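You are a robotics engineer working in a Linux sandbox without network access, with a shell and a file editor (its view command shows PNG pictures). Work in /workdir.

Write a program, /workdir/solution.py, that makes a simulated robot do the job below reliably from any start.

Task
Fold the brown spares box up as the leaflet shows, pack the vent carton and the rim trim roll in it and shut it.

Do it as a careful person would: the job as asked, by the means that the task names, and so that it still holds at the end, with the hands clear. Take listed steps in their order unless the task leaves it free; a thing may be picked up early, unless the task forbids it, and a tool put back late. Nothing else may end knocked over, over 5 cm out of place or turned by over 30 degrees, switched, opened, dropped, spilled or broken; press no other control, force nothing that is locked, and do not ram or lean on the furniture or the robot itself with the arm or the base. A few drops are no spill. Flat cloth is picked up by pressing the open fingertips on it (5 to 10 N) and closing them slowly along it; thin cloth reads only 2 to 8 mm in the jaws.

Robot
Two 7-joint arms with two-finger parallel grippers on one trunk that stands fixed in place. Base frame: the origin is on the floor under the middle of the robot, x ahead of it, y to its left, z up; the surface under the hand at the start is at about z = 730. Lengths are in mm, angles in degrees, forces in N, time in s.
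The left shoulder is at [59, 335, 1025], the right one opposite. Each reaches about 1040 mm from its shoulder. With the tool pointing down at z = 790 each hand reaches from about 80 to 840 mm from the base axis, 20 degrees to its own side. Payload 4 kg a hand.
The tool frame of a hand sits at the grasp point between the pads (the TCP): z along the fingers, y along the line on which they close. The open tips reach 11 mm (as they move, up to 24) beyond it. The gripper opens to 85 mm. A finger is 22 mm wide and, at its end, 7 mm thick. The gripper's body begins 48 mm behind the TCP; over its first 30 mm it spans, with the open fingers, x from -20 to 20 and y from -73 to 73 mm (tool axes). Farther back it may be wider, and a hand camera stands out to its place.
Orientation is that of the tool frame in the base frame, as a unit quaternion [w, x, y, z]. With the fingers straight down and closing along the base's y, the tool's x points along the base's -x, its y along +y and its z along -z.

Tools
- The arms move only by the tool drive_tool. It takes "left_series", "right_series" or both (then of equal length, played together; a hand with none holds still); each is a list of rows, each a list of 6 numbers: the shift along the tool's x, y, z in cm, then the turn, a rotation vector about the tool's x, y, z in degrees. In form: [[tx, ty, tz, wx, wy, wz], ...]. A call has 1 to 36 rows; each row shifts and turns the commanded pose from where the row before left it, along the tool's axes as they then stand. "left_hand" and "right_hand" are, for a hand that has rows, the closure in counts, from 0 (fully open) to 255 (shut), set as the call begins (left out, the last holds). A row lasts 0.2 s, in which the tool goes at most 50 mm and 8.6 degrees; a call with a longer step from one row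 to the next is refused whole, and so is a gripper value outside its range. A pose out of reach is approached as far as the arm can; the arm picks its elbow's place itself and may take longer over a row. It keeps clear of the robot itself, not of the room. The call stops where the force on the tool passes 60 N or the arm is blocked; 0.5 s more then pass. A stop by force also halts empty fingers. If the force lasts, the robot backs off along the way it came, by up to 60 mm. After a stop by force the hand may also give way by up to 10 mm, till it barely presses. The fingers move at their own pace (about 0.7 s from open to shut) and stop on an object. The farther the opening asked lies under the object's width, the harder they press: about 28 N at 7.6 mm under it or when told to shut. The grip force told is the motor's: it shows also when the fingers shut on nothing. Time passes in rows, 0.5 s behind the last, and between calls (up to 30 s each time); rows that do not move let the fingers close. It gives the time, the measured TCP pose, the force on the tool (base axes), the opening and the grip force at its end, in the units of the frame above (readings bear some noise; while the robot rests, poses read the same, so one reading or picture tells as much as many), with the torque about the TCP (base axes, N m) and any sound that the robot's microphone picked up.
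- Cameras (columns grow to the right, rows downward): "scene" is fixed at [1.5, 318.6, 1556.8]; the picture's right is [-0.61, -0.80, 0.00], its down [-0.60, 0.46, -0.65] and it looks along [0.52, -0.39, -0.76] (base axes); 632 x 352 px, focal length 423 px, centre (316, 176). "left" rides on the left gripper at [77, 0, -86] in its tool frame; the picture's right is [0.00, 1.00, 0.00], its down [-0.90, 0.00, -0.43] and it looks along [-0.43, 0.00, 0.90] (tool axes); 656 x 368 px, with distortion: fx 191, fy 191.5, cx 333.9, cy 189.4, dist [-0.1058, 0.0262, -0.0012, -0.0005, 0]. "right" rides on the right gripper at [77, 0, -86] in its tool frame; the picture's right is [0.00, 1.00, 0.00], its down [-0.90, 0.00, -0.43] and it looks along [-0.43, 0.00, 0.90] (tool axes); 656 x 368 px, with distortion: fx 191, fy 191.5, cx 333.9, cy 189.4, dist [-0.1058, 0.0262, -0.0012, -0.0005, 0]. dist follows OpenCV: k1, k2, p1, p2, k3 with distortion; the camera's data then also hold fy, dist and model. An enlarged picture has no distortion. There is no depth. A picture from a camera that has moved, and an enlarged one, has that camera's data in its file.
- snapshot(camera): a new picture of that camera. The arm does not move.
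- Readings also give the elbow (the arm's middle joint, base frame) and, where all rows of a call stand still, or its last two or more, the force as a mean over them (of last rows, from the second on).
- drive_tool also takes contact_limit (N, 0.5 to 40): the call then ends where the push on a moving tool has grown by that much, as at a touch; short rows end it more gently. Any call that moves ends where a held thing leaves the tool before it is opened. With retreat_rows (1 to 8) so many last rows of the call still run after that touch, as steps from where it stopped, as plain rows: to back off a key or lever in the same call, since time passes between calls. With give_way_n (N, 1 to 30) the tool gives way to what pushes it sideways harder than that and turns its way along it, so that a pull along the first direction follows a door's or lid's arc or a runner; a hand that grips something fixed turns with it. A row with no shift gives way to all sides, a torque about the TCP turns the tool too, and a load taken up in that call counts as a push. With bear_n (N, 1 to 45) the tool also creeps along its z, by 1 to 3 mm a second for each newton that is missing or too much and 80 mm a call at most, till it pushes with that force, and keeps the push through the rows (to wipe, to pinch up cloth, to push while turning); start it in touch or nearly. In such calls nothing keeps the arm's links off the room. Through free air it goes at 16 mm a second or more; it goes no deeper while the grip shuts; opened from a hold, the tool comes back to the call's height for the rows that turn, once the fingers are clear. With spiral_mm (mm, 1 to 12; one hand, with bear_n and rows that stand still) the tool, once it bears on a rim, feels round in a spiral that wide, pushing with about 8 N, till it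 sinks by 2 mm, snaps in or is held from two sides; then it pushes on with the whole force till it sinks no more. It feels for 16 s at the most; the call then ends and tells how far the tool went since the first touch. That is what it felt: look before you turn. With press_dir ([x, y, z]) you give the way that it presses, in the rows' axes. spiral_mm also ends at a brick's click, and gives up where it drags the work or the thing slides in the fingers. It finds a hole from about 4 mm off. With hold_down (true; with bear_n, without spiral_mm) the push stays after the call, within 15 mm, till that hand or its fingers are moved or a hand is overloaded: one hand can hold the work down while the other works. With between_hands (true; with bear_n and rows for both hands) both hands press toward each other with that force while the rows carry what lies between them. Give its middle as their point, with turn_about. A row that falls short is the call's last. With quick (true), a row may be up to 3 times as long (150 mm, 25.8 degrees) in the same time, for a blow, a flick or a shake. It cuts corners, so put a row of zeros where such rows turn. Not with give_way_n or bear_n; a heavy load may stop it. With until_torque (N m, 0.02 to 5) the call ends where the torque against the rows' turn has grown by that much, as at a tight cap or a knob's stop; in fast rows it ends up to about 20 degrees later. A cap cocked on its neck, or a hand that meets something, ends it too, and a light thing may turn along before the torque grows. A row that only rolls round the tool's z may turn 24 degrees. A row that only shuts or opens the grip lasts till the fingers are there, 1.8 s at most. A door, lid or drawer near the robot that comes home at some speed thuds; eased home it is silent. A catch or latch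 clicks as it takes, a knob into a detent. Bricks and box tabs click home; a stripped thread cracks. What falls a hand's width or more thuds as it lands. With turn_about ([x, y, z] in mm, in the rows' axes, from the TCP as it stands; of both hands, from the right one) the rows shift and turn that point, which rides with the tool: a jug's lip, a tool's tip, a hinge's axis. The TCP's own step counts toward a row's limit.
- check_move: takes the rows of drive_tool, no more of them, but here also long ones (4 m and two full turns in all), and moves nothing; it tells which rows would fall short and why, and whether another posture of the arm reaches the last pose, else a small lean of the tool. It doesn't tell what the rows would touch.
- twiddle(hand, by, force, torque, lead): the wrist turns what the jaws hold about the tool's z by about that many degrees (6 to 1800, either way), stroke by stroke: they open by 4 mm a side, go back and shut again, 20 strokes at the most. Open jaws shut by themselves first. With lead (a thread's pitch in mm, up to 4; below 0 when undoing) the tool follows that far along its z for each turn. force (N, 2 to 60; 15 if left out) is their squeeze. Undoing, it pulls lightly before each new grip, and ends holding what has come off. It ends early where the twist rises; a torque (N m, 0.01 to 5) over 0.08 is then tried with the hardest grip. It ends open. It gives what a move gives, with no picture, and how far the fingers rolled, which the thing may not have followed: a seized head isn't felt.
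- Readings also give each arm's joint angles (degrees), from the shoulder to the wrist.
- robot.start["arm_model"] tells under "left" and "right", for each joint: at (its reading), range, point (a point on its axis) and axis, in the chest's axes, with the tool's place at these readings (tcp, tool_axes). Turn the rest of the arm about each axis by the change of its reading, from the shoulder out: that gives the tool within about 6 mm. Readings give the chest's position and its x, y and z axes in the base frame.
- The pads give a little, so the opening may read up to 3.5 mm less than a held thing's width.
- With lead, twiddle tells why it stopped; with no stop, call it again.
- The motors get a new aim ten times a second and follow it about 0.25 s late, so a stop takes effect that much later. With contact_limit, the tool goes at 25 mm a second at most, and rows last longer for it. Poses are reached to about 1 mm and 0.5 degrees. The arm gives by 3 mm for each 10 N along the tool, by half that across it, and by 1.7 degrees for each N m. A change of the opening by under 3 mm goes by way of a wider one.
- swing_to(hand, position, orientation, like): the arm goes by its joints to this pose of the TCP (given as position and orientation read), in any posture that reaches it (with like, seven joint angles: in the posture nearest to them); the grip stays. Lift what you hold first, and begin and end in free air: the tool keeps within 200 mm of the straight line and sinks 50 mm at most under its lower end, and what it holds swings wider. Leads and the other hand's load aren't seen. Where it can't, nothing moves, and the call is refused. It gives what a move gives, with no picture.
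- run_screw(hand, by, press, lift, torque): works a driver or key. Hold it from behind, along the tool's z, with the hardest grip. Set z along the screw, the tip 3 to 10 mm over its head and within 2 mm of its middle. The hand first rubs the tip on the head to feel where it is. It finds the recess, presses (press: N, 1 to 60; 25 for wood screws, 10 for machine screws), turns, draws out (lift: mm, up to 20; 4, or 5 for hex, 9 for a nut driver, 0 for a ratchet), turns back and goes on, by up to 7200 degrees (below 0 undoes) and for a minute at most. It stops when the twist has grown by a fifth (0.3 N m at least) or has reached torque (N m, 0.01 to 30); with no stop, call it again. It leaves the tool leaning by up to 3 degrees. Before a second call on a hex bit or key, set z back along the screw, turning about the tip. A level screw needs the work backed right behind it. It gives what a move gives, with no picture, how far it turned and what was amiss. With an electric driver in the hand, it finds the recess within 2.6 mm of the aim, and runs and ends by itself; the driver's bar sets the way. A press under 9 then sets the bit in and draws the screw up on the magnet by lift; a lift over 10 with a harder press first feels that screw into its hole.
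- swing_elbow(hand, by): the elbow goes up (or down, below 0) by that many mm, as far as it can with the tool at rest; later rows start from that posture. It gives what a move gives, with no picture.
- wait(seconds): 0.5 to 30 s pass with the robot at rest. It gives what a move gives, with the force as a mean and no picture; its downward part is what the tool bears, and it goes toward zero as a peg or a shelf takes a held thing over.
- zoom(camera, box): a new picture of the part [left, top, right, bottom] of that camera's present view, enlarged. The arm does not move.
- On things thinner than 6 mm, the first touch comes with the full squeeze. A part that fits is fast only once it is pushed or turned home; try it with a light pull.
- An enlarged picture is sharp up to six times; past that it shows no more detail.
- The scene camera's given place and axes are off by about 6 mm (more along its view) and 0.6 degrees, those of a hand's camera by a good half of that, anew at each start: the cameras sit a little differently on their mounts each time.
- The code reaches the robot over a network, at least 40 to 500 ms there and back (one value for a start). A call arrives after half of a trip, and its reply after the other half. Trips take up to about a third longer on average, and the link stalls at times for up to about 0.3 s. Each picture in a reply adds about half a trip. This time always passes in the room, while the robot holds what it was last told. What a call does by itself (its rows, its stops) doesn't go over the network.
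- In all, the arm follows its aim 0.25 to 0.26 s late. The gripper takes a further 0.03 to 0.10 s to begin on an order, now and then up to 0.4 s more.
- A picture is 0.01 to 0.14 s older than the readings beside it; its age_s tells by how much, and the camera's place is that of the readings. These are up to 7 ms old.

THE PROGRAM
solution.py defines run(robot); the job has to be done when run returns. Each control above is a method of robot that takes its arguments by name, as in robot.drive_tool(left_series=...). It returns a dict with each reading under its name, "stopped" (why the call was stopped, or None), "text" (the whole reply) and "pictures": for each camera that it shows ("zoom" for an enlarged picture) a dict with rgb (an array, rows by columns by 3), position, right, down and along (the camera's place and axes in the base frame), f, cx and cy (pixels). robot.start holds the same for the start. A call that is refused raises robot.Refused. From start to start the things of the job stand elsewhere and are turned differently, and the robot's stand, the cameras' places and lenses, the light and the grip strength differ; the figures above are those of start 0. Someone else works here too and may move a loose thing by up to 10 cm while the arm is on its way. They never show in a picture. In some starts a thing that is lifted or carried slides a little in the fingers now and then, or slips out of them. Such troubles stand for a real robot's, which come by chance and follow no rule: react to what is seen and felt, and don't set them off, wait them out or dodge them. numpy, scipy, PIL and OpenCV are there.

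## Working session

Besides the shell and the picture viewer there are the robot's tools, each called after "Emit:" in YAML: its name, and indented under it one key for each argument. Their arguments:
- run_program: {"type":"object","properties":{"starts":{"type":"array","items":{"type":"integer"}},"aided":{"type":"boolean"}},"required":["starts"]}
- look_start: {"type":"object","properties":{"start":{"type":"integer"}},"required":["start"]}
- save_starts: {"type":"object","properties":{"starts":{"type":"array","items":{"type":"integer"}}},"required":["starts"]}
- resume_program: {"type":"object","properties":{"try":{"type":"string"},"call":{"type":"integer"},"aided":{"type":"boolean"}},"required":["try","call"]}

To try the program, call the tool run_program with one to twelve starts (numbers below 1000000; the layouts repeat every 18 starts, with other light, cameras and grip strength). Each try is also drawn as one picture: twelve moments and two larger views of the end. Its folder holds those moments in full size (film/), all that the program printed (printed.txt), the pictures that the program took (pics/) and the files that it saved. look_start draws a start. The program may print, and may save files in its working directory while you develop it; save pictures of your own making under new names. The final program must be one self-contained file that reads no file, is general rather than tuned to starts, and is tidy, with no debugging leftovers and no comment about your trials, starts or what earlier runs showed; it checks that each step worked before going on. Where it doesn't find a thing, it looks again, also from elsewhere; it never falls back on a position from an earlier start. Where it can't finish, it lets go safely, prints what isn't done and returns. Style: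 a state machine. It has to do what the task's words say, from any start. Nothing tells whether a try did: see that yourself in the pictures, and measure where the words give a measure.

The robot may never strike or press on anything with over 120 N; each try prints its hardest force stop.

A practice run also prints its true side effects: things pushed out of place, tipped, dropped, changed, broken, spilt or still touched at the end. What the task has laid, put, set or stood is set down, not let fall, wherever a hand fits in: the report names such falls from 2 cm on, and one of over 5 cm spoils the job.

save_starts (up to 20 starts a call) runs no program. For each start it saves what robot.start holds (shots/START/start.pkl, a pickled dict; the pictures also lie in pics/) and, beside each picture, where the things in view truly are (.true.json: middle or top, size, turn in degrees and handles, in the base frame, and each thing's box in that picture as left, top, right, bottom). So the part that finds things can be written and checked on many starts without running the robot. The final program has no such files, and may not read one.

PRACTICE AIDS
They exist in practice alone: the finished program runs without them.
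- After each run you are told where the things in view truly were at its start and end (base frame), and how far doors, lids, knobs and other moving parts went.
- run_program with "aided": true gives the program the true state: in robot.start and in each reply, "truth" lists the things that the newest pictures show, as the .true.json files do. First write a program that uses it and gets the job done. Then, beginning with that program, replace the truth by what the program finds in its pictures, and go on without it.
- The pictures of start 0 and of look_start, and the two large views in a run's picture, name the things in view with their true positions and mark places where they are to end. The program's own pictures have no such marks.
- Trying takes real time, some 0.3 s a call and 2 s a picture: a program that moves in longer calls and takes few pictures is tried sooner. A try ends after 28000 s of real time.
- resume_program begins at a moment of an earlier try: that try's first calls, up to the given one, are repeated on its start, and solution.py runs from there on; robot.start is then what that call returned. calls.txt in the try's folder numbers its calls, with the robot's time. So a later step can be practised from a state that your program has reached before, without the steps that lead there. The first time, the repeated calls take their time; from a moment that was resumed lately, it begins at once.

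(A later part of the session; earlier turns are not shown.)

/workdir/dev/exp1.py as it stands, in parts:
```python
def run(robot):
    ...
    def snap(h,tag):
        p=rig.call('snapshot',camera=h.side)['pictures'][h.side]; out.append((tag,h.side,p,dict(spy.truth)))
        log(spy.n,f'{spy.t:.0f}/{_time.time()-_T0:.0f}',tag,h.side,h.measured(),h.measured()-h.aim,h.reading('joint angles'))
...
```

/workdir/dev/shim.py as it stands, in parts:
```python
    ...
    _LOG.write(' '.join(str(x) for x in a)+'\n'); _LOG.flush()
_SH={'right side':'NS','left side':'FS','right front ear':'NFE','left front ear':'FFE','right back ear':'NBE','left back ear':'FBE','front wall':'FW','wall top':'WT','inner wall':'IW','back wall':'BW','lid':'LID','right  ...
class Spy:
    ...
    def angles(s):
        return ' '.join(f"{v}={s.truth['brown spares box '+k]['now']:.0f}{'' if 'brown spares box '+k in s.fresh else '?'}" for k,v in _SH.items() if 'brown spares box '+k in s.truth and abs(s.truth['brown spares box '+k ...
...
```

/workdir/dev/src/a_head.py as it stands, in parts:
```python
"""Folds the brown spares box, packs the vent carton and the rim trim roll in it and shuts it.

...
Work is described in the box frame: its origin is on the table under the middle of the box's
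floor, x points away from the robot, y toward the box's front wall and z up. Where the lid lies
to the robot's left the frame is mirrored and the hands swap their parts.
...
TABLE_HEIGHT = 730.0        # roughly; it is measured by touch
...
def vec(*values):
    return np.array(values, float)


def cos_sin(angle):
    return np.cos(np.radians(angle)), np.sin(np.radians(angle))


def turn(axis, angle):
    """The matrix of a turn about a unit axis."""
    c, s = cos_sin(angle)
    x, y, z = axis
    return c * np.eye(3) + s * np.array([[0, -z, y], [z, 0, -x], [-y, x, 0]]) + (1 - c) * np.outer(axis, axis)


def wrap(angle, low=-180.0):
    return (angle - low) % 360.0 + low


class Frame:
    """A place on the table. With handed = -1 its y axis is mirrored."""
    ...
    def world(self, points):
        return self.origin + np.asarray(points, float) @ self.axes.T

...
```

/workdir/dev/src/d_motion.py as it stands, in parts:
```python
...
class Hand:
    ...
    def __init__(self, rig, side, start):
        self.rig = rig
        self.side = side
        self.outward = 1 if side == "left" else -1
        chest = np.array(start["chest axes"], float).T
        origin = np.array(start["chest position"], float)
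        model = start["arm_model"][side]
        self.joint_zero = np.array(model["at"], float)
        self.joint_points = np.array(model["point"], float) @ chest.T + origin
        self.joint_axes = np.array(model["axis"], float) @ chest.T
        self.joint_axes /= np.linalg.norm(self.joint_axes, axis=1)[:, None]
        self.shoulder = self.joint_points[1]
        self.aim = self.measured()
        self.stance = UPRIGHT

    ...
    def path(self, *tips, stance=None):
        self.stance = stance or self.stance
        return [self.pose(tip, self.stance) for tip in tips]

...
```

View /workdir/m1.png

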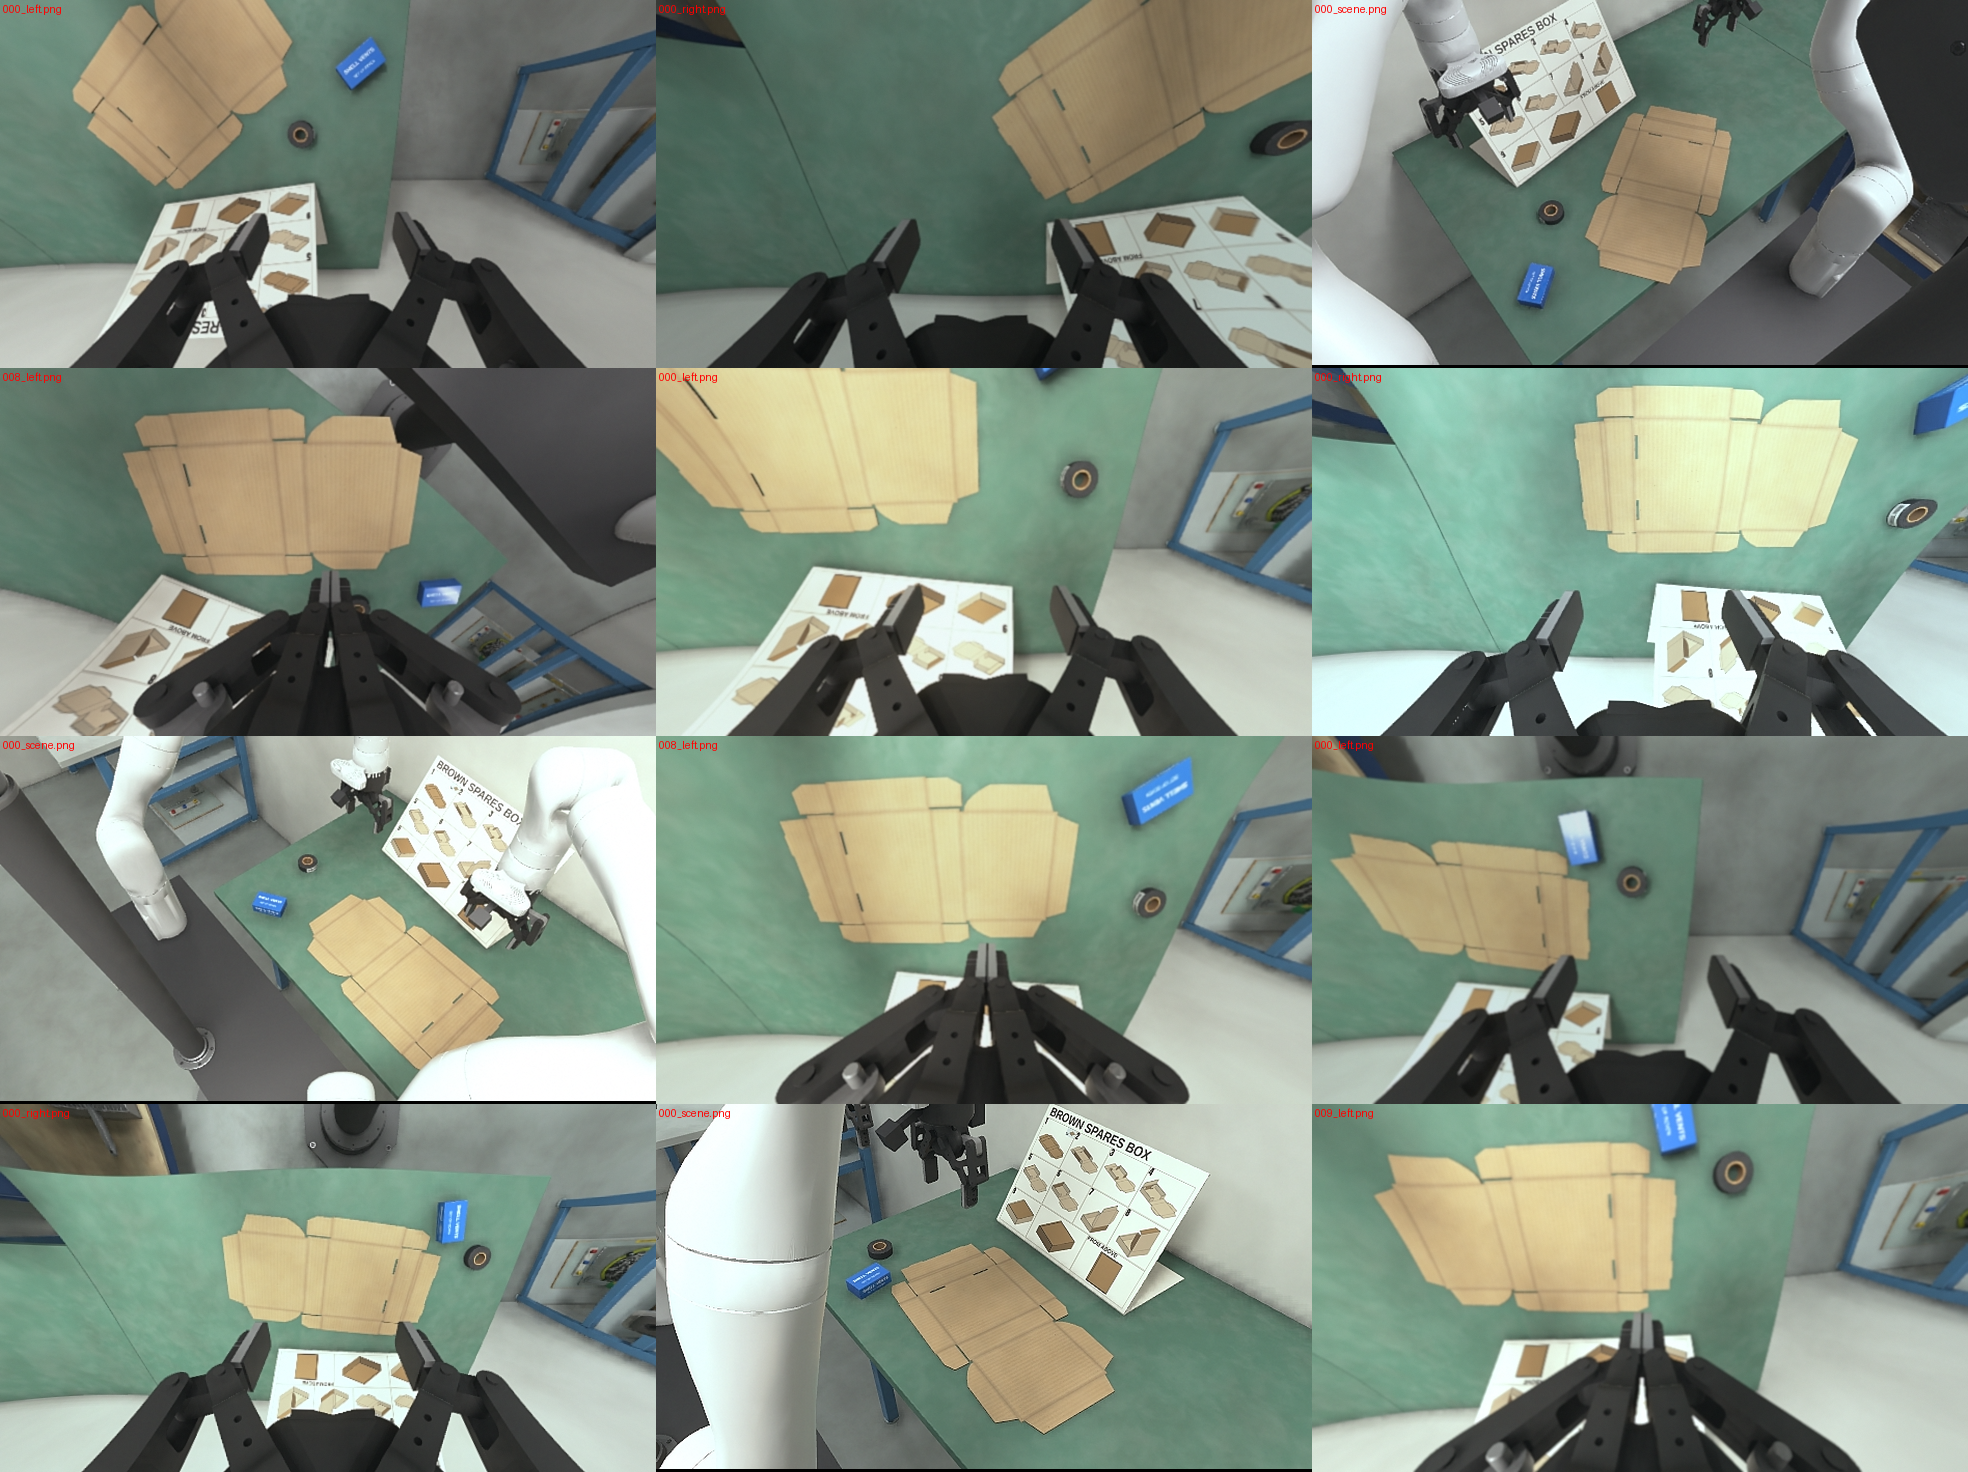

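```bash
cd /workdir/dev/src; cat > b_shapes.py <<'E'
# ---------------------------------------------------------------------------------------------
# The shapes of the things
# ---------------------------------------------------------------------------------------------

CARD = 3.0                  # thickness of the card
SIDE_HINGE, SIDE_LENGTH = 96.5, 45.2
EAR_HINGE = 78.2
FRONT_HINGE, FRONT_LENGTH = 81.7, 94.8
BACK_HINGE, BACK_LENGTH = -81.6, 44.8
LID_HINGE, LID_LENGTH = -126.4, 153.2
WING_HINGE, WING_LENGTH = 92.0, 36.5
FLAP_HINGE, FLAP_LENGTH = -279.6, 36.9
WALL_HEIGHT = 48.0
CARTON_SIZE = (80.0, 48.0, 28.0)
ROLL_DIAMETER, ROLL_HEIGHT = 56.0, 20.0
SIDES = {"far": 1, "near": -1}

# A convex piece of a thing. One that hangs on a parent folds up about the line through `hinge`
# that lies square to `outward`, by the angle that bears its name.
Slab = namedtuple("Slab", "name outline thickness parent hinge outward", defaults=(None, None, None))


def oblong(x0, x1, y0, y1):
    return [(x0, y0), (x1, y0), (x1, y1), (x0, y1)]


def blank_slabs():
    """The panels of the box as they lie when it is flat."""
    def across(name, parent, half, y0, y1):
        return Slab(name, oblong(-half, half, y0, y1), CARD, parent, (0, y0), np.sign(y1 - y0) * Y)

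    slabs = [
        Slab("floor", oblong(-SIDE_HINGE, SIDE_HINGE, BACK_HINGE, FRONT_HINGE), CARD),
        across("front wall", "floor", 95.0, FRONT_HINGE, 126.7),
        across("wall top", "front wall", 92.0, 126.7, 133.4),
        across("inner wall", "wall top", 92.0, 133.4, FRONT_HINGE + FRONT_LENGTH),
        across("back wall", "floor", 95.0, BACK_HINGE, LID_HINGE),
        across("lid", "back wall", WING_HINGE, LID_HINGE, FLAP_HINGE),
        Slab("flap", [(-87, FLAP_HINGE), (87, FLAP_HINGE), (87, -305), (75.5, -316.5), (-75.5, -316.5), (-87, -305)],
             CARD, "lid", (0, FLAP_HINGE), -Y)]
    for where, sign in SIDES.items():
        def piece(name, parent, hinge, outward, outline):
            slabs.append(Slab(name, np.array(outline) * (sign, 1), CARD, parent,
                              (sign * hinge[0], hinge[1]), outward * vec(sign, 1, 1)))

        side = f"{where} side"
        piece(side, "floor", (SIDE_HINGE, 0), X, oblong(SIDE_HINGE, SIDE_HINGE + SIDE_LENGTH, -EAR_HINGE, EAR_HINGE))
        piece(f"{where} front ear", side, (0, EAR_HINGE), Y,
              [(99.5, EAR_HINGE), (140, EAR_HINGE), (140, 126), (130, 136.5), (99.5, 136.5)])
        piece(f"{where} back ear", side, (0, -EAR_HINGE), -Y,
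              [(99.5, -EAR_HINGE), (140, -EAR_HINGE), (140, -120), (130, -130), (99.5, -130)])
        piece(f"{where} wing", "lid", (WING_HINGE, 0), X,
              [(92, -133), (110, -143), (122, -157), (128.5, -172), (128.5, -258), (92, -272)])
        piece("inner wall", "wall top", (0, 133.4), Y, oblong(37, 69, 170, 179.5))
    return slabs


def carton_slabs(length, width, height):
    return [Slab("carton", oblong(-length / 2, length / 2, -width / 2, width / 2), height)]


def roll_slabs():
    return [Slab("roll", ROLL_DIAMETER / 2 * np.transpose(cos_sin(np.arange(0, 360, 15))), ROLL_HEIGHT)]


class Thing:
    """A body of slabs, with what is known of its place and its hinges."""

    def __init__(self, colour, slabs, spacing):
        self.colour = colour
        self.slabs = slabs
        self.state = dict(x=0.0, y=0.0, z=TABLE_HEIGHT, yaw=0.0, handed=1)
        self.state.update({slab.name: 0.0 for slab in slabs if slab.parent})
        self.corners, points, directions, owners = [], [], [], []
        for index, slab in enumerate(slabs):
            low = np.c_[slab.outline, np.zeros(len(slab.outline))]
            high = low + slab.thickness * Z
            self.corners.append(np.vstack([low, high]))
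            for start, end in zip(np.vstack([low, high, low]),
                                  np.vstack([np.roll(low, 1, 0), np.roll(high, 1, 0), high])):
                length = np.linalg.norm(end - start)
                count = round(length / spacing)
                points += [start + (end - start) * (i + 0.5) / count for i in range(count)]
                directions += [(end - start) / length] * count
                owners += [index] * count
        self.edge_points, self.edge_directions, self.owners = map(np.array, (points, directions, owners))

    @property
    def frame(self):
        return Frame(*(self.state[key] for key in ("x", "y", "z", "yaw", "handed")))

    def placements(self):
        """The turn and the shift that take each slab to where it is."""
        frame = self.frame
        placed = {}
        for slab in self.slabs:
            if slab.parent is None:
                placed[slab.name] = frame.axes, frame.origin
            elif slab.name not in placed:
                rotation, shift = placed[slab.parent]
                fold = turn(vec(slab.outward[1], -slab.outward[0], 0), self.state[slab.name])
                pivot = vec(*slab.hinge, CARD / 2)
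                placed[slab.name] = rotation @ fold, shift + rotation @ (pivot - fold @ pivot)
        return [np.array(part) for part in zip(*(placed[slab.name] for slab in self.slabs))]

    def edges(self, which=slice(None)):
        """Points on the slabs' edges, and the edges' directions there."""
        rotations, shifts = self.placements()
        rotations, shifts = rotations[self.owners[which]], shifts[self.owners[which]]
        return (np.einsum("nij,nj->ni", rotations, self.edge_points[which]) + shifts,
                np.einsum("nij,nj->ni", rotations, self.edge_directions[which]))

    def outline(self, eye, room):
        """The edge points on the outline as seen from the eye, with that much free background beside
        them: their indices, their places and the directions that lead away from the thing."""
        points, directions = self.edges()
        normals = np.cross(directions, points - eye)
        normals /= np.linalg.norm(normals, axis=1)[:, None] + 1e-9
        rays = points + np.multiply.outer([0.2, room, -0.2, -room], normals) - eye
        flat = rays[..., :2] / np.maximum(-rays[..., 2:], 1.0)
        covered = np.zeros(flat.shape[:2], bool)
        for corners, rotation, shift in zip(self.corners, *self.placements()):
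            rays = corners @ rotation.T + shift - eye
            hull = cv2.convexHull((rays[:, :2] / np.maximum(-rays[:, 2:], 1.0)).astype(np.float32))[:, 0]
            inward = (np.roll(hull, -1, 0) - hull) @ [[0, 1], [-1, 0]]
            covered |= np.all(flat @ inward.T >= np.sum(hull * inward, axis=1), axis=-1)
        ahead = ~covered[0] & ~covered[1] & covered[2] & covered[3]
        behind = covered[0] & covered[1] & ~covered[2] & ~covered[3]
        which = np.flatnonzero(ahead | behind)
        return which, points[which], normals[which] * np.where(ahead[which], 1, -1)[:, None]


E
cat > c_vision.py <<'E'
# ---------------------------------------------------------------------------------------------
# Seeing
# ---------------------------------------------------------------------------------------------

TABLE_COLOUR = vec(112, 148, 130)
PLACE = dict(x=30.0, y=30.0, yaw=10.0)      # how far a fit may be expected to move a thing


class View:
    """A picture with its colours sorted. `mount` corrects the camera's given place: a shift, a turn
    in degrees, and the pixels by which the card's edge seems to lie too far out."""

    def __init__(self, picture, mount):
        self.picture = picture
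        self.mount = mount
        self.axes = np.array([picture["right"], picture["down"], picture["along"]], float)
        rgb = cv2.GaussianBlur(np.asarray(picture["rgb"], np.float32), (0, 0), 0.7)
        green = (rgb[..., 1] > 1.15 * rgb[..., 0] + 3) & (rgb[..., 1] > rgb[..., 2])
        glare = rgb.min(axis=2) > 225
        if green.sum() > 500:
            rgb *= TABLE_COLOUR / np.median(rgb[green], axis=0)
        total = rgb.sum(axis=2) + 15
        warm = (rgb[..., 0] - rgb[..., 1]) / total
        yellow = (rgb[..., 1] - rgb[..., 2]) / total
        light = total / TABLE_COLOUR.sum()
        bright = np.maximum(light - 1.45, glare - 0.5) / 10
        # Each tone is above zero on things of that colour.
        self.tones = {
            "table": np.minimum(-0.04 - warm, yellow),
            "brown": np.minimum(warm + 0.025, yellow - 0.035),
            "blue": np.maximum(-0.02 - yellow, np.minimum(bright, 0.02 - yellow)),
            "black": np.minimum.reduce([warm + 0.045, 0.035 - yellow, yellow + 0.03, (0.95 - light) / 5])}
        labels, _ = ndimage.label(self.tones["black"] > 0)
        own_hand = np.isin(labels, labels[-1, labels.shape[1] // 4:-labels.shape[1] // 4]) & (labels > 0)
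        self.masks = {colour: (tone > 0) & ~own_hand for colour, tone in self.tones.items()}

    @property
    def eye(self):
        return self.picture["position"] + self.mount[:3] @ self.axes

    def project(self, points):
        """The pixels at which the points show; far off the picture for those out of sight."""
        picture = self.picture
        axes = Rotation.from_rotvec(np.radians(self.mount[3:6])).as_matrix() @ self.axes
        x, y, z = np.moveaxis((points - self.eye) @ axes.T, -1, 0)
        x, y = x / np.maximum(z, 1e-3), y / np.maximum(z, 1e-3)
        r2 = x * x + y * y
        k1, k2, p1, p2, k3 = picture.get("dist", np.zeros(5))
        gain = 1 + r2 * (k1 + r2 * (k2 + r2 * k3))
        u = (x * gain + 2 * p1 * x * y + p2 * (r2 + 2 * x * x)) * picture["f"] + picture["cx"]
        v = (y * gain + 2 * p2 * x * y + p1 * (r2 + 2 * y * y)) * picture.get("fy", picture["f"]) + picture["cy"]
        return np.where((r2 < 6)[..., None], np.stack([u, v], -1), -1e4)

    def background(self, colour):
        return self.masks["table"] if colour == "brown" else self.masks["table"] | self.masks["brown"]

    @staticmethod
    def sample(image, pixels, order=0):
        return ndimage.map_coordinates(image.astype(np.float32), [pixels[..., 1], pixels[..., 0]], order=order)

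    def contrast(self, colour, points):
        """1 where the points show that colour, -1 on its background, 0 on anything else."""
        return self.sample(self.masks[colour] * 1.0 - self.background(colour), self.project(points))

    def find_edges(self, thing, reach):
        """Looks across the thing's expected outline for the real one, so many pixels each way."""
        which, points, normals = thing.outline(self.eye, 5.0)
        pixels = self.project(points)
        along = self.project(points + thing.edges(which)[1]) - pixels
        across = along @ [[0, 1], [-1, 0]] / (np.linalg.norm(along, axis=1)[:, None] + 1e-9)
        across *= np.sign(np.sum(across * (self.project(points + normals) - pixels), axis=1))[:, None]
        steps = np.arange(-reach - 2, reach + 2.1, 0.5)
        lines = pixels[:, None] + steps[:, None] * across[:, None]
        tone = self.sample(self.tones[thing.colour], lines, order=1)
        inside = self.sample(self.masks[thing.colour], lines) > 0
        outside = self.sample(self.background(thing.colour), lines) > 0
        before, after = tone[:, 4:-5], tone[:, 5:-4]
        crossing = (before > 0) & (after <= 0) & inside[:, :-9] & outside[:, 9:]
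        offsets = np.where(crossing, steps[4:-5] + 0.5 * before / np.maximum(before - after, 1e-9), np.inf)
        offsets = offsets[np.arange(len(which)), np.abs(offsets).argmin(axis=1)]
        found = np.isfinite(offsets)
        plain = (inside | outside)[:, [0, -1]].all(axis=1)
        return (which[found], pixels[found] + offsets[found, None] * across[found], across[found],
                np.sum(plain | found))


def match(thing, views, margin, shifts=((0, 0),), yaws=(0,)):
    """How well the thing's outline suits the views (-1 to 1), for each of the turns and shifts."""
    centre = thing.frame.origin
    shifts = np.c_[shifts, np.zeros(len(shifts))][:, None] + centre
    scores = np.zeros((len(yaws), len(shifts)))
    for view in views:
        _, points, normals = thing.outline(view.eye, margin)
        every = max(1, len(points) * scores.size // 3000000)
        for sign in (1, -1) if len(points) else ():
            probes = (points - sign * margin * normals - centre)[::every]
            for row, yaw in zip(scores, yaws):
                row += sign * view.contrast(thing.colour, shifts + probes @ turn(Z, yaw).T).mean(axis=1)
    return scores / (2 * len(views))


def search(thing, views, span, step, yaws, allowed=None):
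    """Puts the thing at the best of the places within span of where it was; tells how good that is."""
    ticks = np.arange(-span, span + 1, step)
    shifts = np.stack(np.meshgrid(ticks, ticks), -1).reshape(-1, 2)
    if allowed:
        shifts = shifts[allowed(shifts + thing.frame.origin[:2])]
    if not len(shifts):
        return 0.0
    scores = match(thing, views, max(0.8 * step, 4.0), shifts, yaws)
    row, column = np.unravel_index(scores.argmax(), scores.shape)
    thing.state["x"] += shifts[column, 0]
    thing.state["y"] += shifts[column, 1]
    thing.state["yaw"] = wrap(thing.state["yaw"] + yaws[row])
    return scores.max()


def search_hinge(thing, views, name, angles):
    scores = []
    for thing.state[name] in angles:
        scores.append(match(thing, views, 4.0)[0, 0])
    thing.state[name] = float(angles[np.argmax(scores)])


def fit(thing, views, spreads, mounts=()):
    """Fits the outline to the edges in the views. Free to change are the entries of the thing's state
    that have a spread, and the given camera mounts. Tells what share of the outline in sight agrees."""
    free = [(thing.state, key, thing.state[key], spread) for key, spread in spreads.items()]
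    free += [(mount, i, 0.0, spread) for mount in mounts for i, spread in enumerate((4, 4, 4, 0.5, 0.5, 0.5, 0.5))]
    for reach in (7, 5, 3, 2.5, 2.5):
        edges = [view.find_edges(thing, reach) for view in views]

        def misses():
            points = thing.edges()[0]
            return np.concatenate([
                np.sum((pixels - view.project(points[which])) * across, axis=1) - view.mount[6]
                for view, (which, pixels, across, _) in zip(views, edges)])

        miss = misses()
        if len(miss) < 12:
            return 0.0
        slopes = []
        for owner, key, _, spread in free:
            owner[key] += 0.01 * spread
            slopes.append((miss - misses()) / 0.01)
            owner[key] -= 0.01 * spread
        slopes = np.array(slopes)
        drift = np.array([(owner[key] - expected) / spread for owner, key, expected, spread in free])
        change = np.zeros(len(free))
        for _ in range(5):
            weighted = slopes / (1 + ((miss - change @ slopes) / (reach / 4)) ** 2)
            change = np.linalg.solve(weighted @ slopes.T + np.eye(len(free)), weighted @ miss - drift)
        for (owner, key, _, spread), amount in zip(free, change):
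            owner[key] += amount * spread
    return np.sum(np.abs(misses()) < 1.5) / sum(edge[3] for edge in edges)


E
cd /workdir; cat > dev/vlib.py <<'E'
import pickle,json,time,sys,glob
exec(''.join(open('/workdir/dev/src/'+f).read() for f in('a_head.py','b_shapes.py','c_vision.py')))
from PIL import Image
np.set_printoptions(precision=2,suppress=True,linewidth=200)
def true_frame(T):
    b=T['brown spares box']; yaw=b['yaw']-180
    return b['centre'][0],b['centre'][1],wrap(yaw)
def draw(view,things,scale=2):
    im=cv2.resize(np.ascontiguousarray(view.picture['rgb']),None,fx=scale,fy=scale,interpolation=cv2.INTER_CUBIC)
    for t in things:
        w,p,n=t.outline(view.eye,5.0)
        for u,v in view.project(p): cv2.circle(im,(int((u+.5)*scale),int((v+.5)*scale)),1,(255,0,0),-1)
    return im
def classes(view):
    im=np.zeros(view.picture['rgb'].shape,np.uint8)
    for c,col in(('table',(0,120,0)),('brown',(220,160,60)),('blue',(40,40,255)),('black',(255,0,255))): im[view.masks[c]]=col
    return im
def loadpic(path):
    j=json.load(open(path[:-4]+'.json')); p={k:(np.array(v) if isinstance(v,list) else v) for k,v in j.items()}; p['rgb']=np.array(Image.open(path).convert('RGB')); return p
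E
cat > dev/t2.py <<'E'
exec(open('/workdir/dev/vlib.py').read())
for s in(6,9,12):
    D=pickle.load(open(f'/workdir/runs/031_start{s}/views.pkl','rb')); T=D[-1][3]
    M={'left':np.zeros(7),'right':np.zeros(7)}
    V=[View(p,M[h]) for tag,h,p,_ in D]
    b=Thing('brown',blank_slabs(),8); b.state.update(x=450,y=-100)
    t=time.time(); sc=search(b,V[:2],360,18,np.arange(0,360,10)); print(s,'coarse',sc,b.frame.origin,b.state['yaw'],time.time()-t)
    sc=search(b,V[:2],16,4,np.arange(-8,9,2)); print('fine',sc,b.frame.origin,b.state['yaw'],time.time()-t)
    print('fit',fit(b,V[:2],PLACE),b.frame.origin,b.state['yaw'],true_frame(T),time.time()-t)
    for i in range(2): print('cal',fit(b,V[:8],PLACE,M.values()),b.frame.origin,b.state['yaw'],M,time.time()-t)
    st=dict(b.state)
    for v,d in zip(V,D):
        b.state.update(st); q=fit(b,[v],PLACE); print('  ',d[0],d[1],round(q,2),vec(*(b.state[k]-st[k] for k in('x','y','yaw'))))
    b.state.update(st)
    # rectified top view
    k=4; gx,gy=np.meshgrid(np.arange(0,160,1/k),np.arange(-330,195,1/k),indexing='ij'); ims=[]
    for sg in(1,-1):
        P=b.frame.world(np.stack([gx*sg,gy,0*gx+1.5],-1)); acc=0;n=0
        for v in V[2:8]:
            px=v.project(P).astype(np.float32); ok=cv2.remap((v.masks['table']|v.masks['brown']).astype(np.float32),px[...,0],px[...,1],cv2.INTER_LINEAR)
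            w=ok*(1e7/np.linalg.norm(P-v.eye,axis=-1)**3)**2
            acc=acc+w*cv2.remap(v.tones['brown'],px[...,0],px[...,1],cv2.INTER_LINEAR); n=n+w
        ims.append(acc/(n+1e-9))
    np.save(f'/workdir/dev/top{s}.npy',np.array(ims))
    Image.fromarray(np.vstack([np.hstack([draw(V[i],[b],1),classes(V[i])]) for i in(0,1,2)])).save(f'/workdir/dev/o{s}.png')
E
python3 dev/t2.py
```

```text
6 coarse 0.6384615525603294 [ 396. -208.  730.] 40.0 0.7388598918914795
fine 0.31877931114286184 [ 400. -192.  730.] 32.0 0.782975435256958
fit 0.33633633633633636 [ 396.5  -194.34  730.  ] 32.965739658092026 (477.0, -307.0, -145.0) 0.8352251052856445
cal 0.3363390441839495 [ 398.35 -191.91  730.  ] 33.273555541482494 {'left': array([ 3.03,  6.4 , -6.26, -0.1 ,  0.04, -0.48,  0.19]), 'right': array([ 3.65,  2.08,  1.86, -0.18,  0.04, -0.  ,  0.54])} 1.0622644424438477
cal 0.33754512635379064 [ 398.38 -191.89  730.  ] 33.27733030499182 {'left': array([ 3.14,  6.49, -6.19, -0.12,  0.05, -0.47,  0.2 ]), 'right': array([ 3.57,  2.03,  1.89, -0.17,  0.03,  0.  ,  0.54])} 1.2919321060180664
   survey left 0.4 [-0.5  -0.04  0.19]
   survey right 0.39 [-5.07 -4.14  3.58]
   home left 0.34 [-1.44 -0.61  1.05]
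   home right 0.31 [-0.91 -0.74  0.35]
   inward left 0.28 [ 0.78  0.96 -0.36]
   inward right 0.22 [-0.48 -0.63  0.25]
   back left 0.36 [ 0.92  1.06 -0.36]
   back right 0.38 [ 0.53  0.09 -0.2 ]
   zoom left 0.28 [ 1.83  2.66 -2.39]
   zoom right 0.2 [ 3.36  2.36 -1.02]
9 coarse 0.9034615308046341 [ 414. -226.  730.] -180.0 0.7810418605804443
fine 0.7359190955758095 [ 414. -218.  730.] -180.0 0.8295629024505615
fit 0.691747572815534 [ 414.77 -219.01  730.  ] -179.82908724144653 (417.0, -218.0, -180.0) 0.8857307434082031
cal 0.8893072289156626 [ 417.25 -218.42  730.  ] -179.59924163192588 {'left': array([ 2.57,  1.97, -4.22,  0.11, -0.16,  0.13,  0.24]), 'right': array([-3.15,  1.43,  8.67, -0.07, -0.07,  0.09,  0.13])} 1.139383316040039
cal 0.8893072289156626 [ 417.25 -218.42  730.  ] -179.59922840478814 {'left': array([ 2.57,  1.97, -4.22,  0.11, -0.16,  0.13,  0.24]), 'right': array([-3.15,  1.43,  8.67, -0.07, -0.07,  0.09,  0.13])} 1.3913280963897705
   survey left 0.86 [ 0.02 -0.09 -0.09]
   survey right 0.89 [ 0.   -0.45 -0.11]
   home left 0.88 [-0.21  0.21  0.05]
   home right 0.89 [-0.09 -0.15  0.07]
   inward left 0.87 [0.38 0.26 0.2 ]
   inward right 0.92 [ 0.33 -0.15 -0.1 ]
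   back left 0.89 [-0.09  0.18 -0.04]
   back right 0.92 [-0.08  0.   -0.06]
   zoom left 0.7 [-1.88 -0.31 -0.05]
   zoom right 0.88 [-0.85 -0.76  0.02]
12 coarse 0.7773076891899109 [558. -46. 730.] -10.0 0.7818284034729004
fine 0.7206088304519653 [546. -38. 730.] -8.0 0.8430709838867188
fit 0.8835164835164835 [545.57 -36.33 730.  ] -7.0099938612430455 (549.0, -30.0, -7.0) 0.906010627746582
cal 0.8978260869565218 [548.92 -31.39 730.  ] -6.993179945725838 {'left': array([ 2.07,  0.46,  0.52,  0.23, -0.28,  0.08,  0.35]), 'right': array([ 0.94,  0.22, -5.85,  0.46, -0.29, -0.13,  0.37])} 1.1752169132232666
cal 0.8978260869565218 [548.92 -31.39 730.  ] -6.993186461690757 {'left': array([ 2.07,  0.46,  0.52,  0.23, -0.28,  0.08,  0.35]), 'right': array([ 0.94,  0.22, -5.85,  0.46, -0.29, -0.13,  0.37])} 1.4287803173065186
   survey left 0.91 [-0.37 -0.34  0.05]
   survey right 0.91 [-0.19 -0.37 -0.03]
   home left 0.87 [ 0.19 -0.03  0.01]
   home right 0.91 [ 0.16  0.11 -0.01]
   inward left 0.9 [-0.1   0.04  0.08]
   inward right 0.87 [0.06 0.28 0.06]
   back left 0.9 [ 0.19 -0.04 -0.06]
   back right 0.87 [-0.22  0.09 -0.06]
   zoom left 0.77 [-0.59 -0.35  0.1 ]
   zoom right 0.71 [-1.72 -0.08  0.13]
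```

```bash
cd /workdir; cat > dev/t3.py <<'E'
exec(open('/workdir/dev/vlib.py').read())
A=[np.load(f'/workdir/dev/top{s}.npy') for s in(9,12)]
m=np.mean([a[i]/np.percentile(a[i],90) for a in A for i in(0,1)],0)
k=4
im=np.dstack([np.clip(128+100*m,0,255).astype(np.uint8)]*3).copy()
im[np.abs(m)<0.06]=(0,0,255)
for sl in blank_slabs():
    P=np.array(sl.outline,float); cv2.polylines(im,[np.round(np.c_[(P[:,1]+330)*k,P[:,0]*k]*16).astype(np.int32)],True,(255,0,0),1,shift=4)
Image.fromarray(im).save('/workdir/m1.png')
def edge_x(y):
    col=m[:,int((y+330)*k)]; i=np.flatnonzero(col>0); return i.max()/k+.125 if len(i) else None
print([(y,edge_x(y)) for y in list(range(-320,-250,4))+list(range(-200,-110,4))+[-100,-60,0,60,100]+list(range(116,182,4))])
def edge_y(x):
    i=np.flatnonzero(m[int(x*k)]>0); return i.min()/k-330-.125,i.max()/k-330+.125
print([(x,edge_y(x)) for x in range(0,140,6)])
E
python3 dev/t3.py
```

```text
[(-320, None), (-316, np.float64(76.125)), (-312, np.float64(77.875)), (-308, np.float64(79.125)), (-304, np.float64(80.625)), (-300, np.float64(81.875)), (-296, np.float64(83.375)), (-292, np.float64(84.375)), (-288, np.float64(85.625)), (-284, np.float64(87.375)), (-280, np.float64(92.625)), (-276, np.float64(94.375)), (-272, np.float64(98.125)), (-268, np.float64(108.125)), (-264, np.float64(118.125)), (-260, np.float64(127.625)), (-256, np.float64(129.875)), (-252, np.float64(130.125)), (-200, np.float64(129.875)), (-196, np.float64(129.875)), (-192, np.float64(129.875)), (-188, np.float64(129.875)), (-184, np.float64(129.875)), (-180, np.float64(129.875)), (-176, np.float64(129.875)), (-172, np.float64(128.875)), (-168, np.float64(127.125)), (-164, np.float64(125.125)), (-160, np.float64(122.875)), (-156, np.float64(120.625)), (-152, np.float64(117.875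)), (-148, np.float64(115.375)), (-144, np.float64(112.125)), (-140, np.float64(108.375)), (-136, np.float64(103.625)), (-132, np.float64(95.625)), (-128, np.float64(131.375)), (-124, np.float64(133.625)), (-120, np.float64(135.625)), (-116, np.float64(137.625)), (-112, np.float64(139.625)), (-100, np.float64(140.625)), (-60, np.float64(142.625)), (0, np.float64(142.625)), (60, np.float64(142.875)), (100, np.float64(141.125)), (116, np.float64(141.125)), (120, np.float64(139.875)), (124, np.float64(137.875)), (128, np.float64(135.875)), (132, np.float64(133.625)), (136, np.float64(131.125)), (140, np.float64(94.125)), (144, np.float64(93.875)), (148, np.float64(93.625)), (152, np.float64(93.125)), (156, np.float64(93.125)), (160, np.float64(92.625)), (164, np.float64(92.375)), (168, np.float64(92.125)), (172, np.float64(91.875)), (176, np.float64(90.625)), (180, np.float64(68.125))]
[(0, (np.float64(-317.625), np.float64(177.875))), (6, (np.float64(-317.875), np.float64(177.625))), (12, (np.float64(-317.625), np.float64(177.625))), (18, (np.float64(-317.625), np.float64(177.625))), (24, (np.float64(-317.875), np.float64(177.625))), (30, (np.float64(-317.625), np.float64(177.625))), (36, (np.float64(-317.625), np.float64(178.625))), (42, (np.float64(-317.625), np.float64(180.375))), (48, (np.float64(-317.625), np.float64(180.875))), (54, (np.float64(-317.625), np.float64(180.375))), (60, (np.float64(-317.625), np.float64(180.625))), (66, (np.float64(-317.625), np.float64(180.375))), (72, (np.float64(-317.625), np.float64(177.875))), (78, (np.float64(-311.875), np.float64(177.625))), (84, (np.float64(-293.625), np.float64(177.625))), (90, (np.float64(-281.375), np.float64(176.625))), (96, (np.float64(-273.375), np.float64(130.125))), (102, (np.float64(-270.375), np.float64(137.625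))), (108, (np.float64(-268.125), np.float64(138.125))), (114, (np.float64(-265.625), np.float64(137.875))), (120, (np.float64(-263.125), np.float64(137.875))), (126, (np.float64(-260.875), np.float64(138.125))), (132, (np.float64(-127.375), np.float64(135.125))), (138, (np.float64(-115.375), np.float64(123.875)))]
```

View /workdir/m1.png

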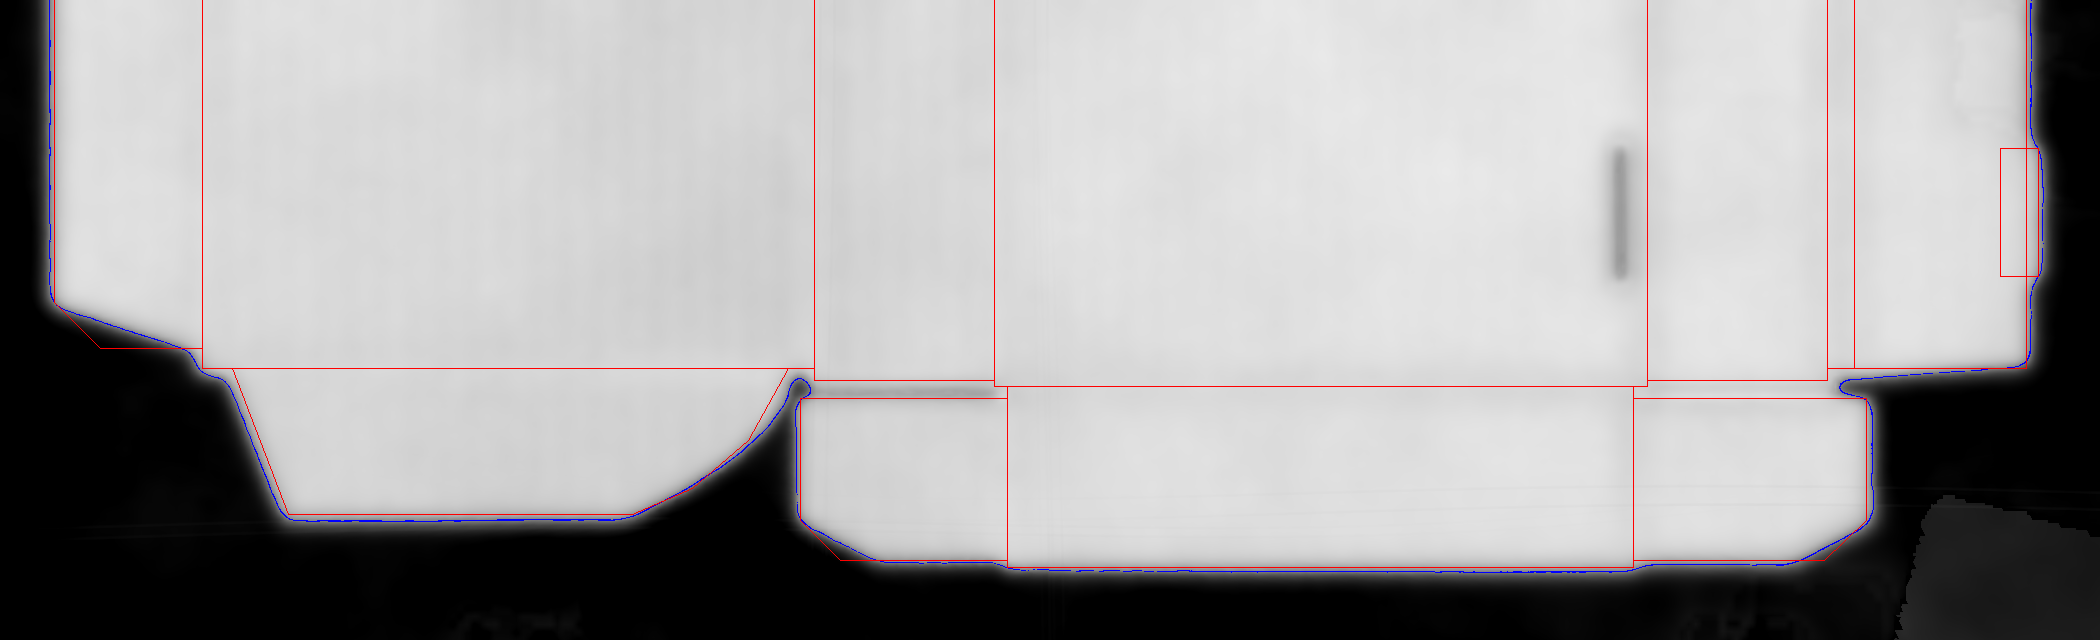

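View /workdir/dev/o6.png

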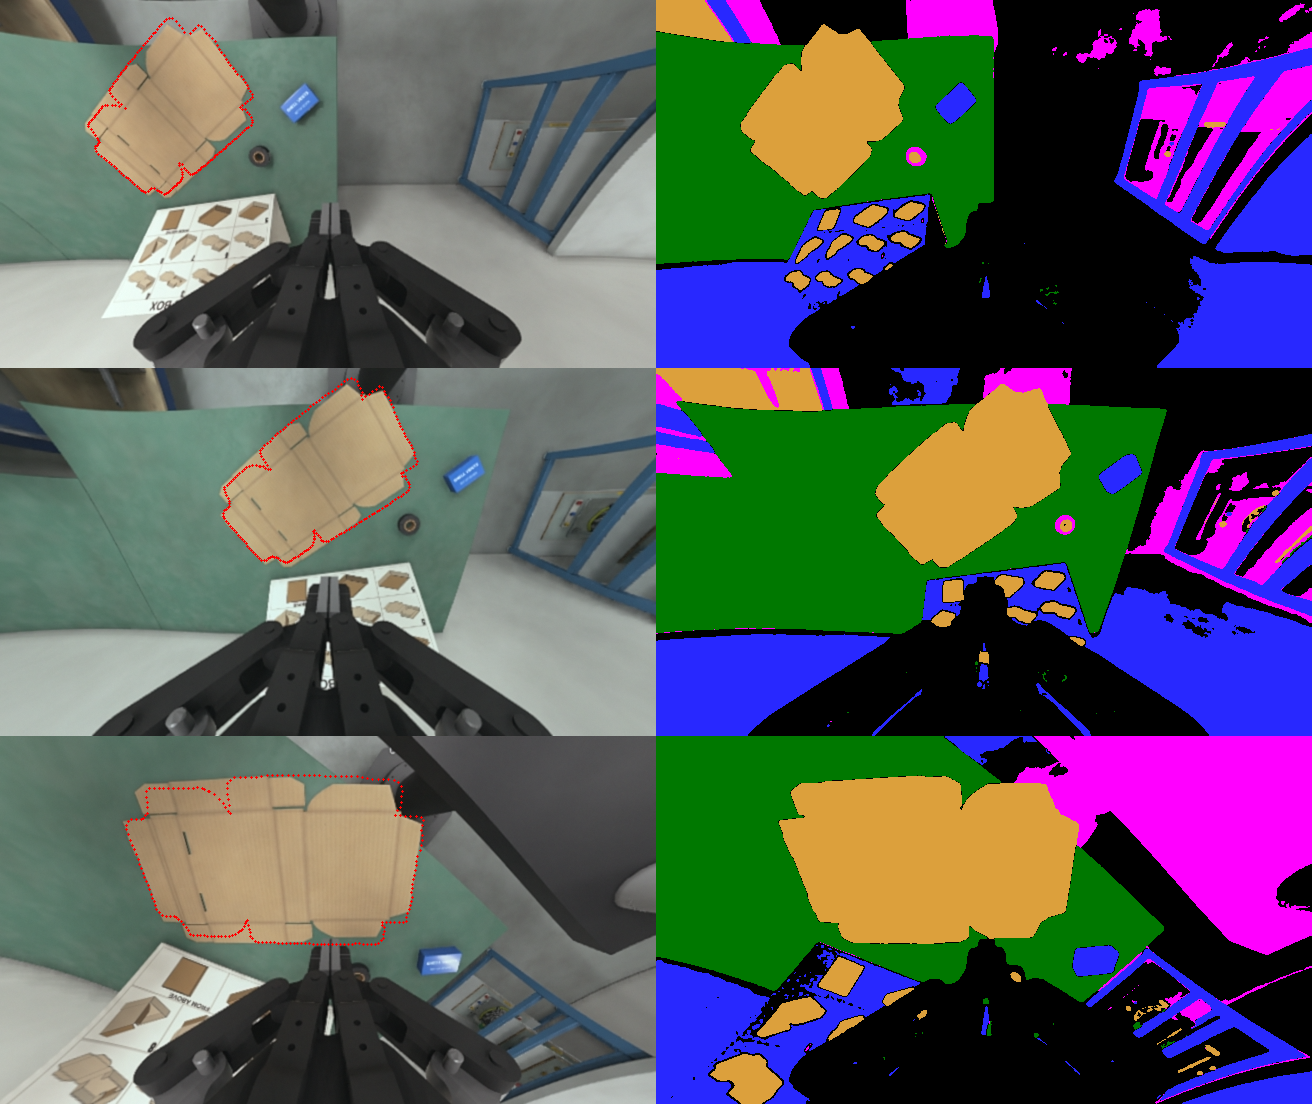

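```bash
cd /workdir; python3 - <<'E'
import re
p='dev/src/b_shapes.py'; s=open(p).read()
s=s.replace('''        across("inner wall", "wall top", 92.0, 133.4, FRONT_HINGE + FRONT_LENGTH),
        across("back wall", "floor", 95.0, BACK_HINGE, LID_HINGE),
        across("lid", "back wall", WING_HINGE, LID_HINGE, FLAP_HINGE),
        Slab("flap", [(-87, FLAP_HINGE), (87, FLAP_HINGE), (87, -305), (75.5, -316.5), (-75.5, -316.5), (-87, -305)],
             CARD, "lid", (0, FLAP_HINGE), -Y)]
''','''        across("inner wall", "wall top", 93.5, 133.4, FRONT_HINGE + FRONT_LENGTH, taper=3.0),
        across("back wall", "floor", 95.0, BACK_HINGE, LID_HINGE),
        across("lid", "back wall", WING_HINGE, LID_HINGE, FLAP_HINGE),
        across("flap", "lid", 87.5, FLAP_HINGE, FLAP_HINGE - FLAP_LENGTH, taper=12.3)]
''')
s=s.replace('''    def across(name, parent, half, y0, y1):
        return Slab(name, oblong(-half, half, y0, y1), CARD, parent, (0, y0), np.sign(y1 - y0) * Y)
''','''    def across(name, parent, half, y0, y1, taper=0.0):
        outline = [(-half, y0), (half, y0), (half - taper, y1), (taper - half, y1)]
        return Slab(name, outline, CARD, parent, (0, y0), np.sign(y1 - y0) * Y)
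''')
s=s.replace('"front wall", 92.0, 126.7','"front wall", 94.0, 126.7')
s=s.replace('(140, 126), (130, 136.5)','(140, 118), (130.3, 136.5)').replace('(140, -120), (130, -130)','(140, -110), (130, -130)')
s=s.replace('[(92, -133), (110, -143), (122, -157), (128.5, -172), (128.5, -258), (92, -272)]','[(92, -131), (107, -140), (117.5, -153), (128.5, -173), (128.5, -258), (92, -273)]')
open(p,'w').write(s)
E
cat > dev/t4.py <<'E'
exec(open('/workdir/dev/vlib.py').read())
ims=[]
for i in range(18):
    s=pickle.load(open(f'/workdir/shots/{i}/start.pkl','rb'))
    V=[View(s['pictures'][c],np.zeros(7)) for c in('left','right','scene')]
    gx,gy=np.meshgrid(np.arange(900,100,-3.),np.arange(500,-600,-3.),indexing='ij'); P=np.stack([gx,gy,0*gx+730],-1)
    im=np.zeros(gx.shape+(3,),np.uint8)
    for v,k in zip(V[::-1],(.6,1,1)):
        px=v.project(P); im[v.sample(v.masks['table'],px)>0]=(0,150*k,0)
    T={}
    for cam in('scene','left','right'): T.update({t['name']:t for t in json.load(open(f'/workdir/shots/{i}/pics/000_{cam}.true.json'))['things']})
    b=Thing('brown',blank_slabs(),8); b.state.update(zip(('x','y','yaw'),true_frame(T)))
    def pix(p): return np.round(np.c_[(500-p[:,1])/3,(900-p[:,0])/3]).astype(np.int32)
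    for c,R,t in zip(b.corners,*b.placements()): cv2.fillPoly(im,[pix(c[:len(c)//2]@R.T+t)],(220,160,60))
    for n,sl,col in(('vent carton',carton_slabs(*CARTON_SIZE),(60,60,255)),('rim trim roll',roll_slabs(),(255,0,255))):
        t=Thing('',sl,8); t.state.update(x=T[n]['centre'][0],y=T[n]['centre'][1],yaw=T[n]['yaw']); c=t.corners[0]; cv2.fillPoly(im,[pix(t.frame.world(c[:len(c)//2]))],col)
    for x in range(200,900,100): im[(900-x)//3,::6]=200
    for y in range(-500,500,100): im[::6,(500-y)//3]=200 if y else (255,0,0)
    cv2.putText(im,str(i),(5,20),0,.7,(255,255,255),2); ims.append(im)
ims+=[0*im]*2
Image.fromarray(np.vstack([np.hstack(ims[r*5:r*5+5]) for r in range(4)])).save('/workdir/m1.png')
E
python3 dev/t4.py
```

```text
(no output)
```

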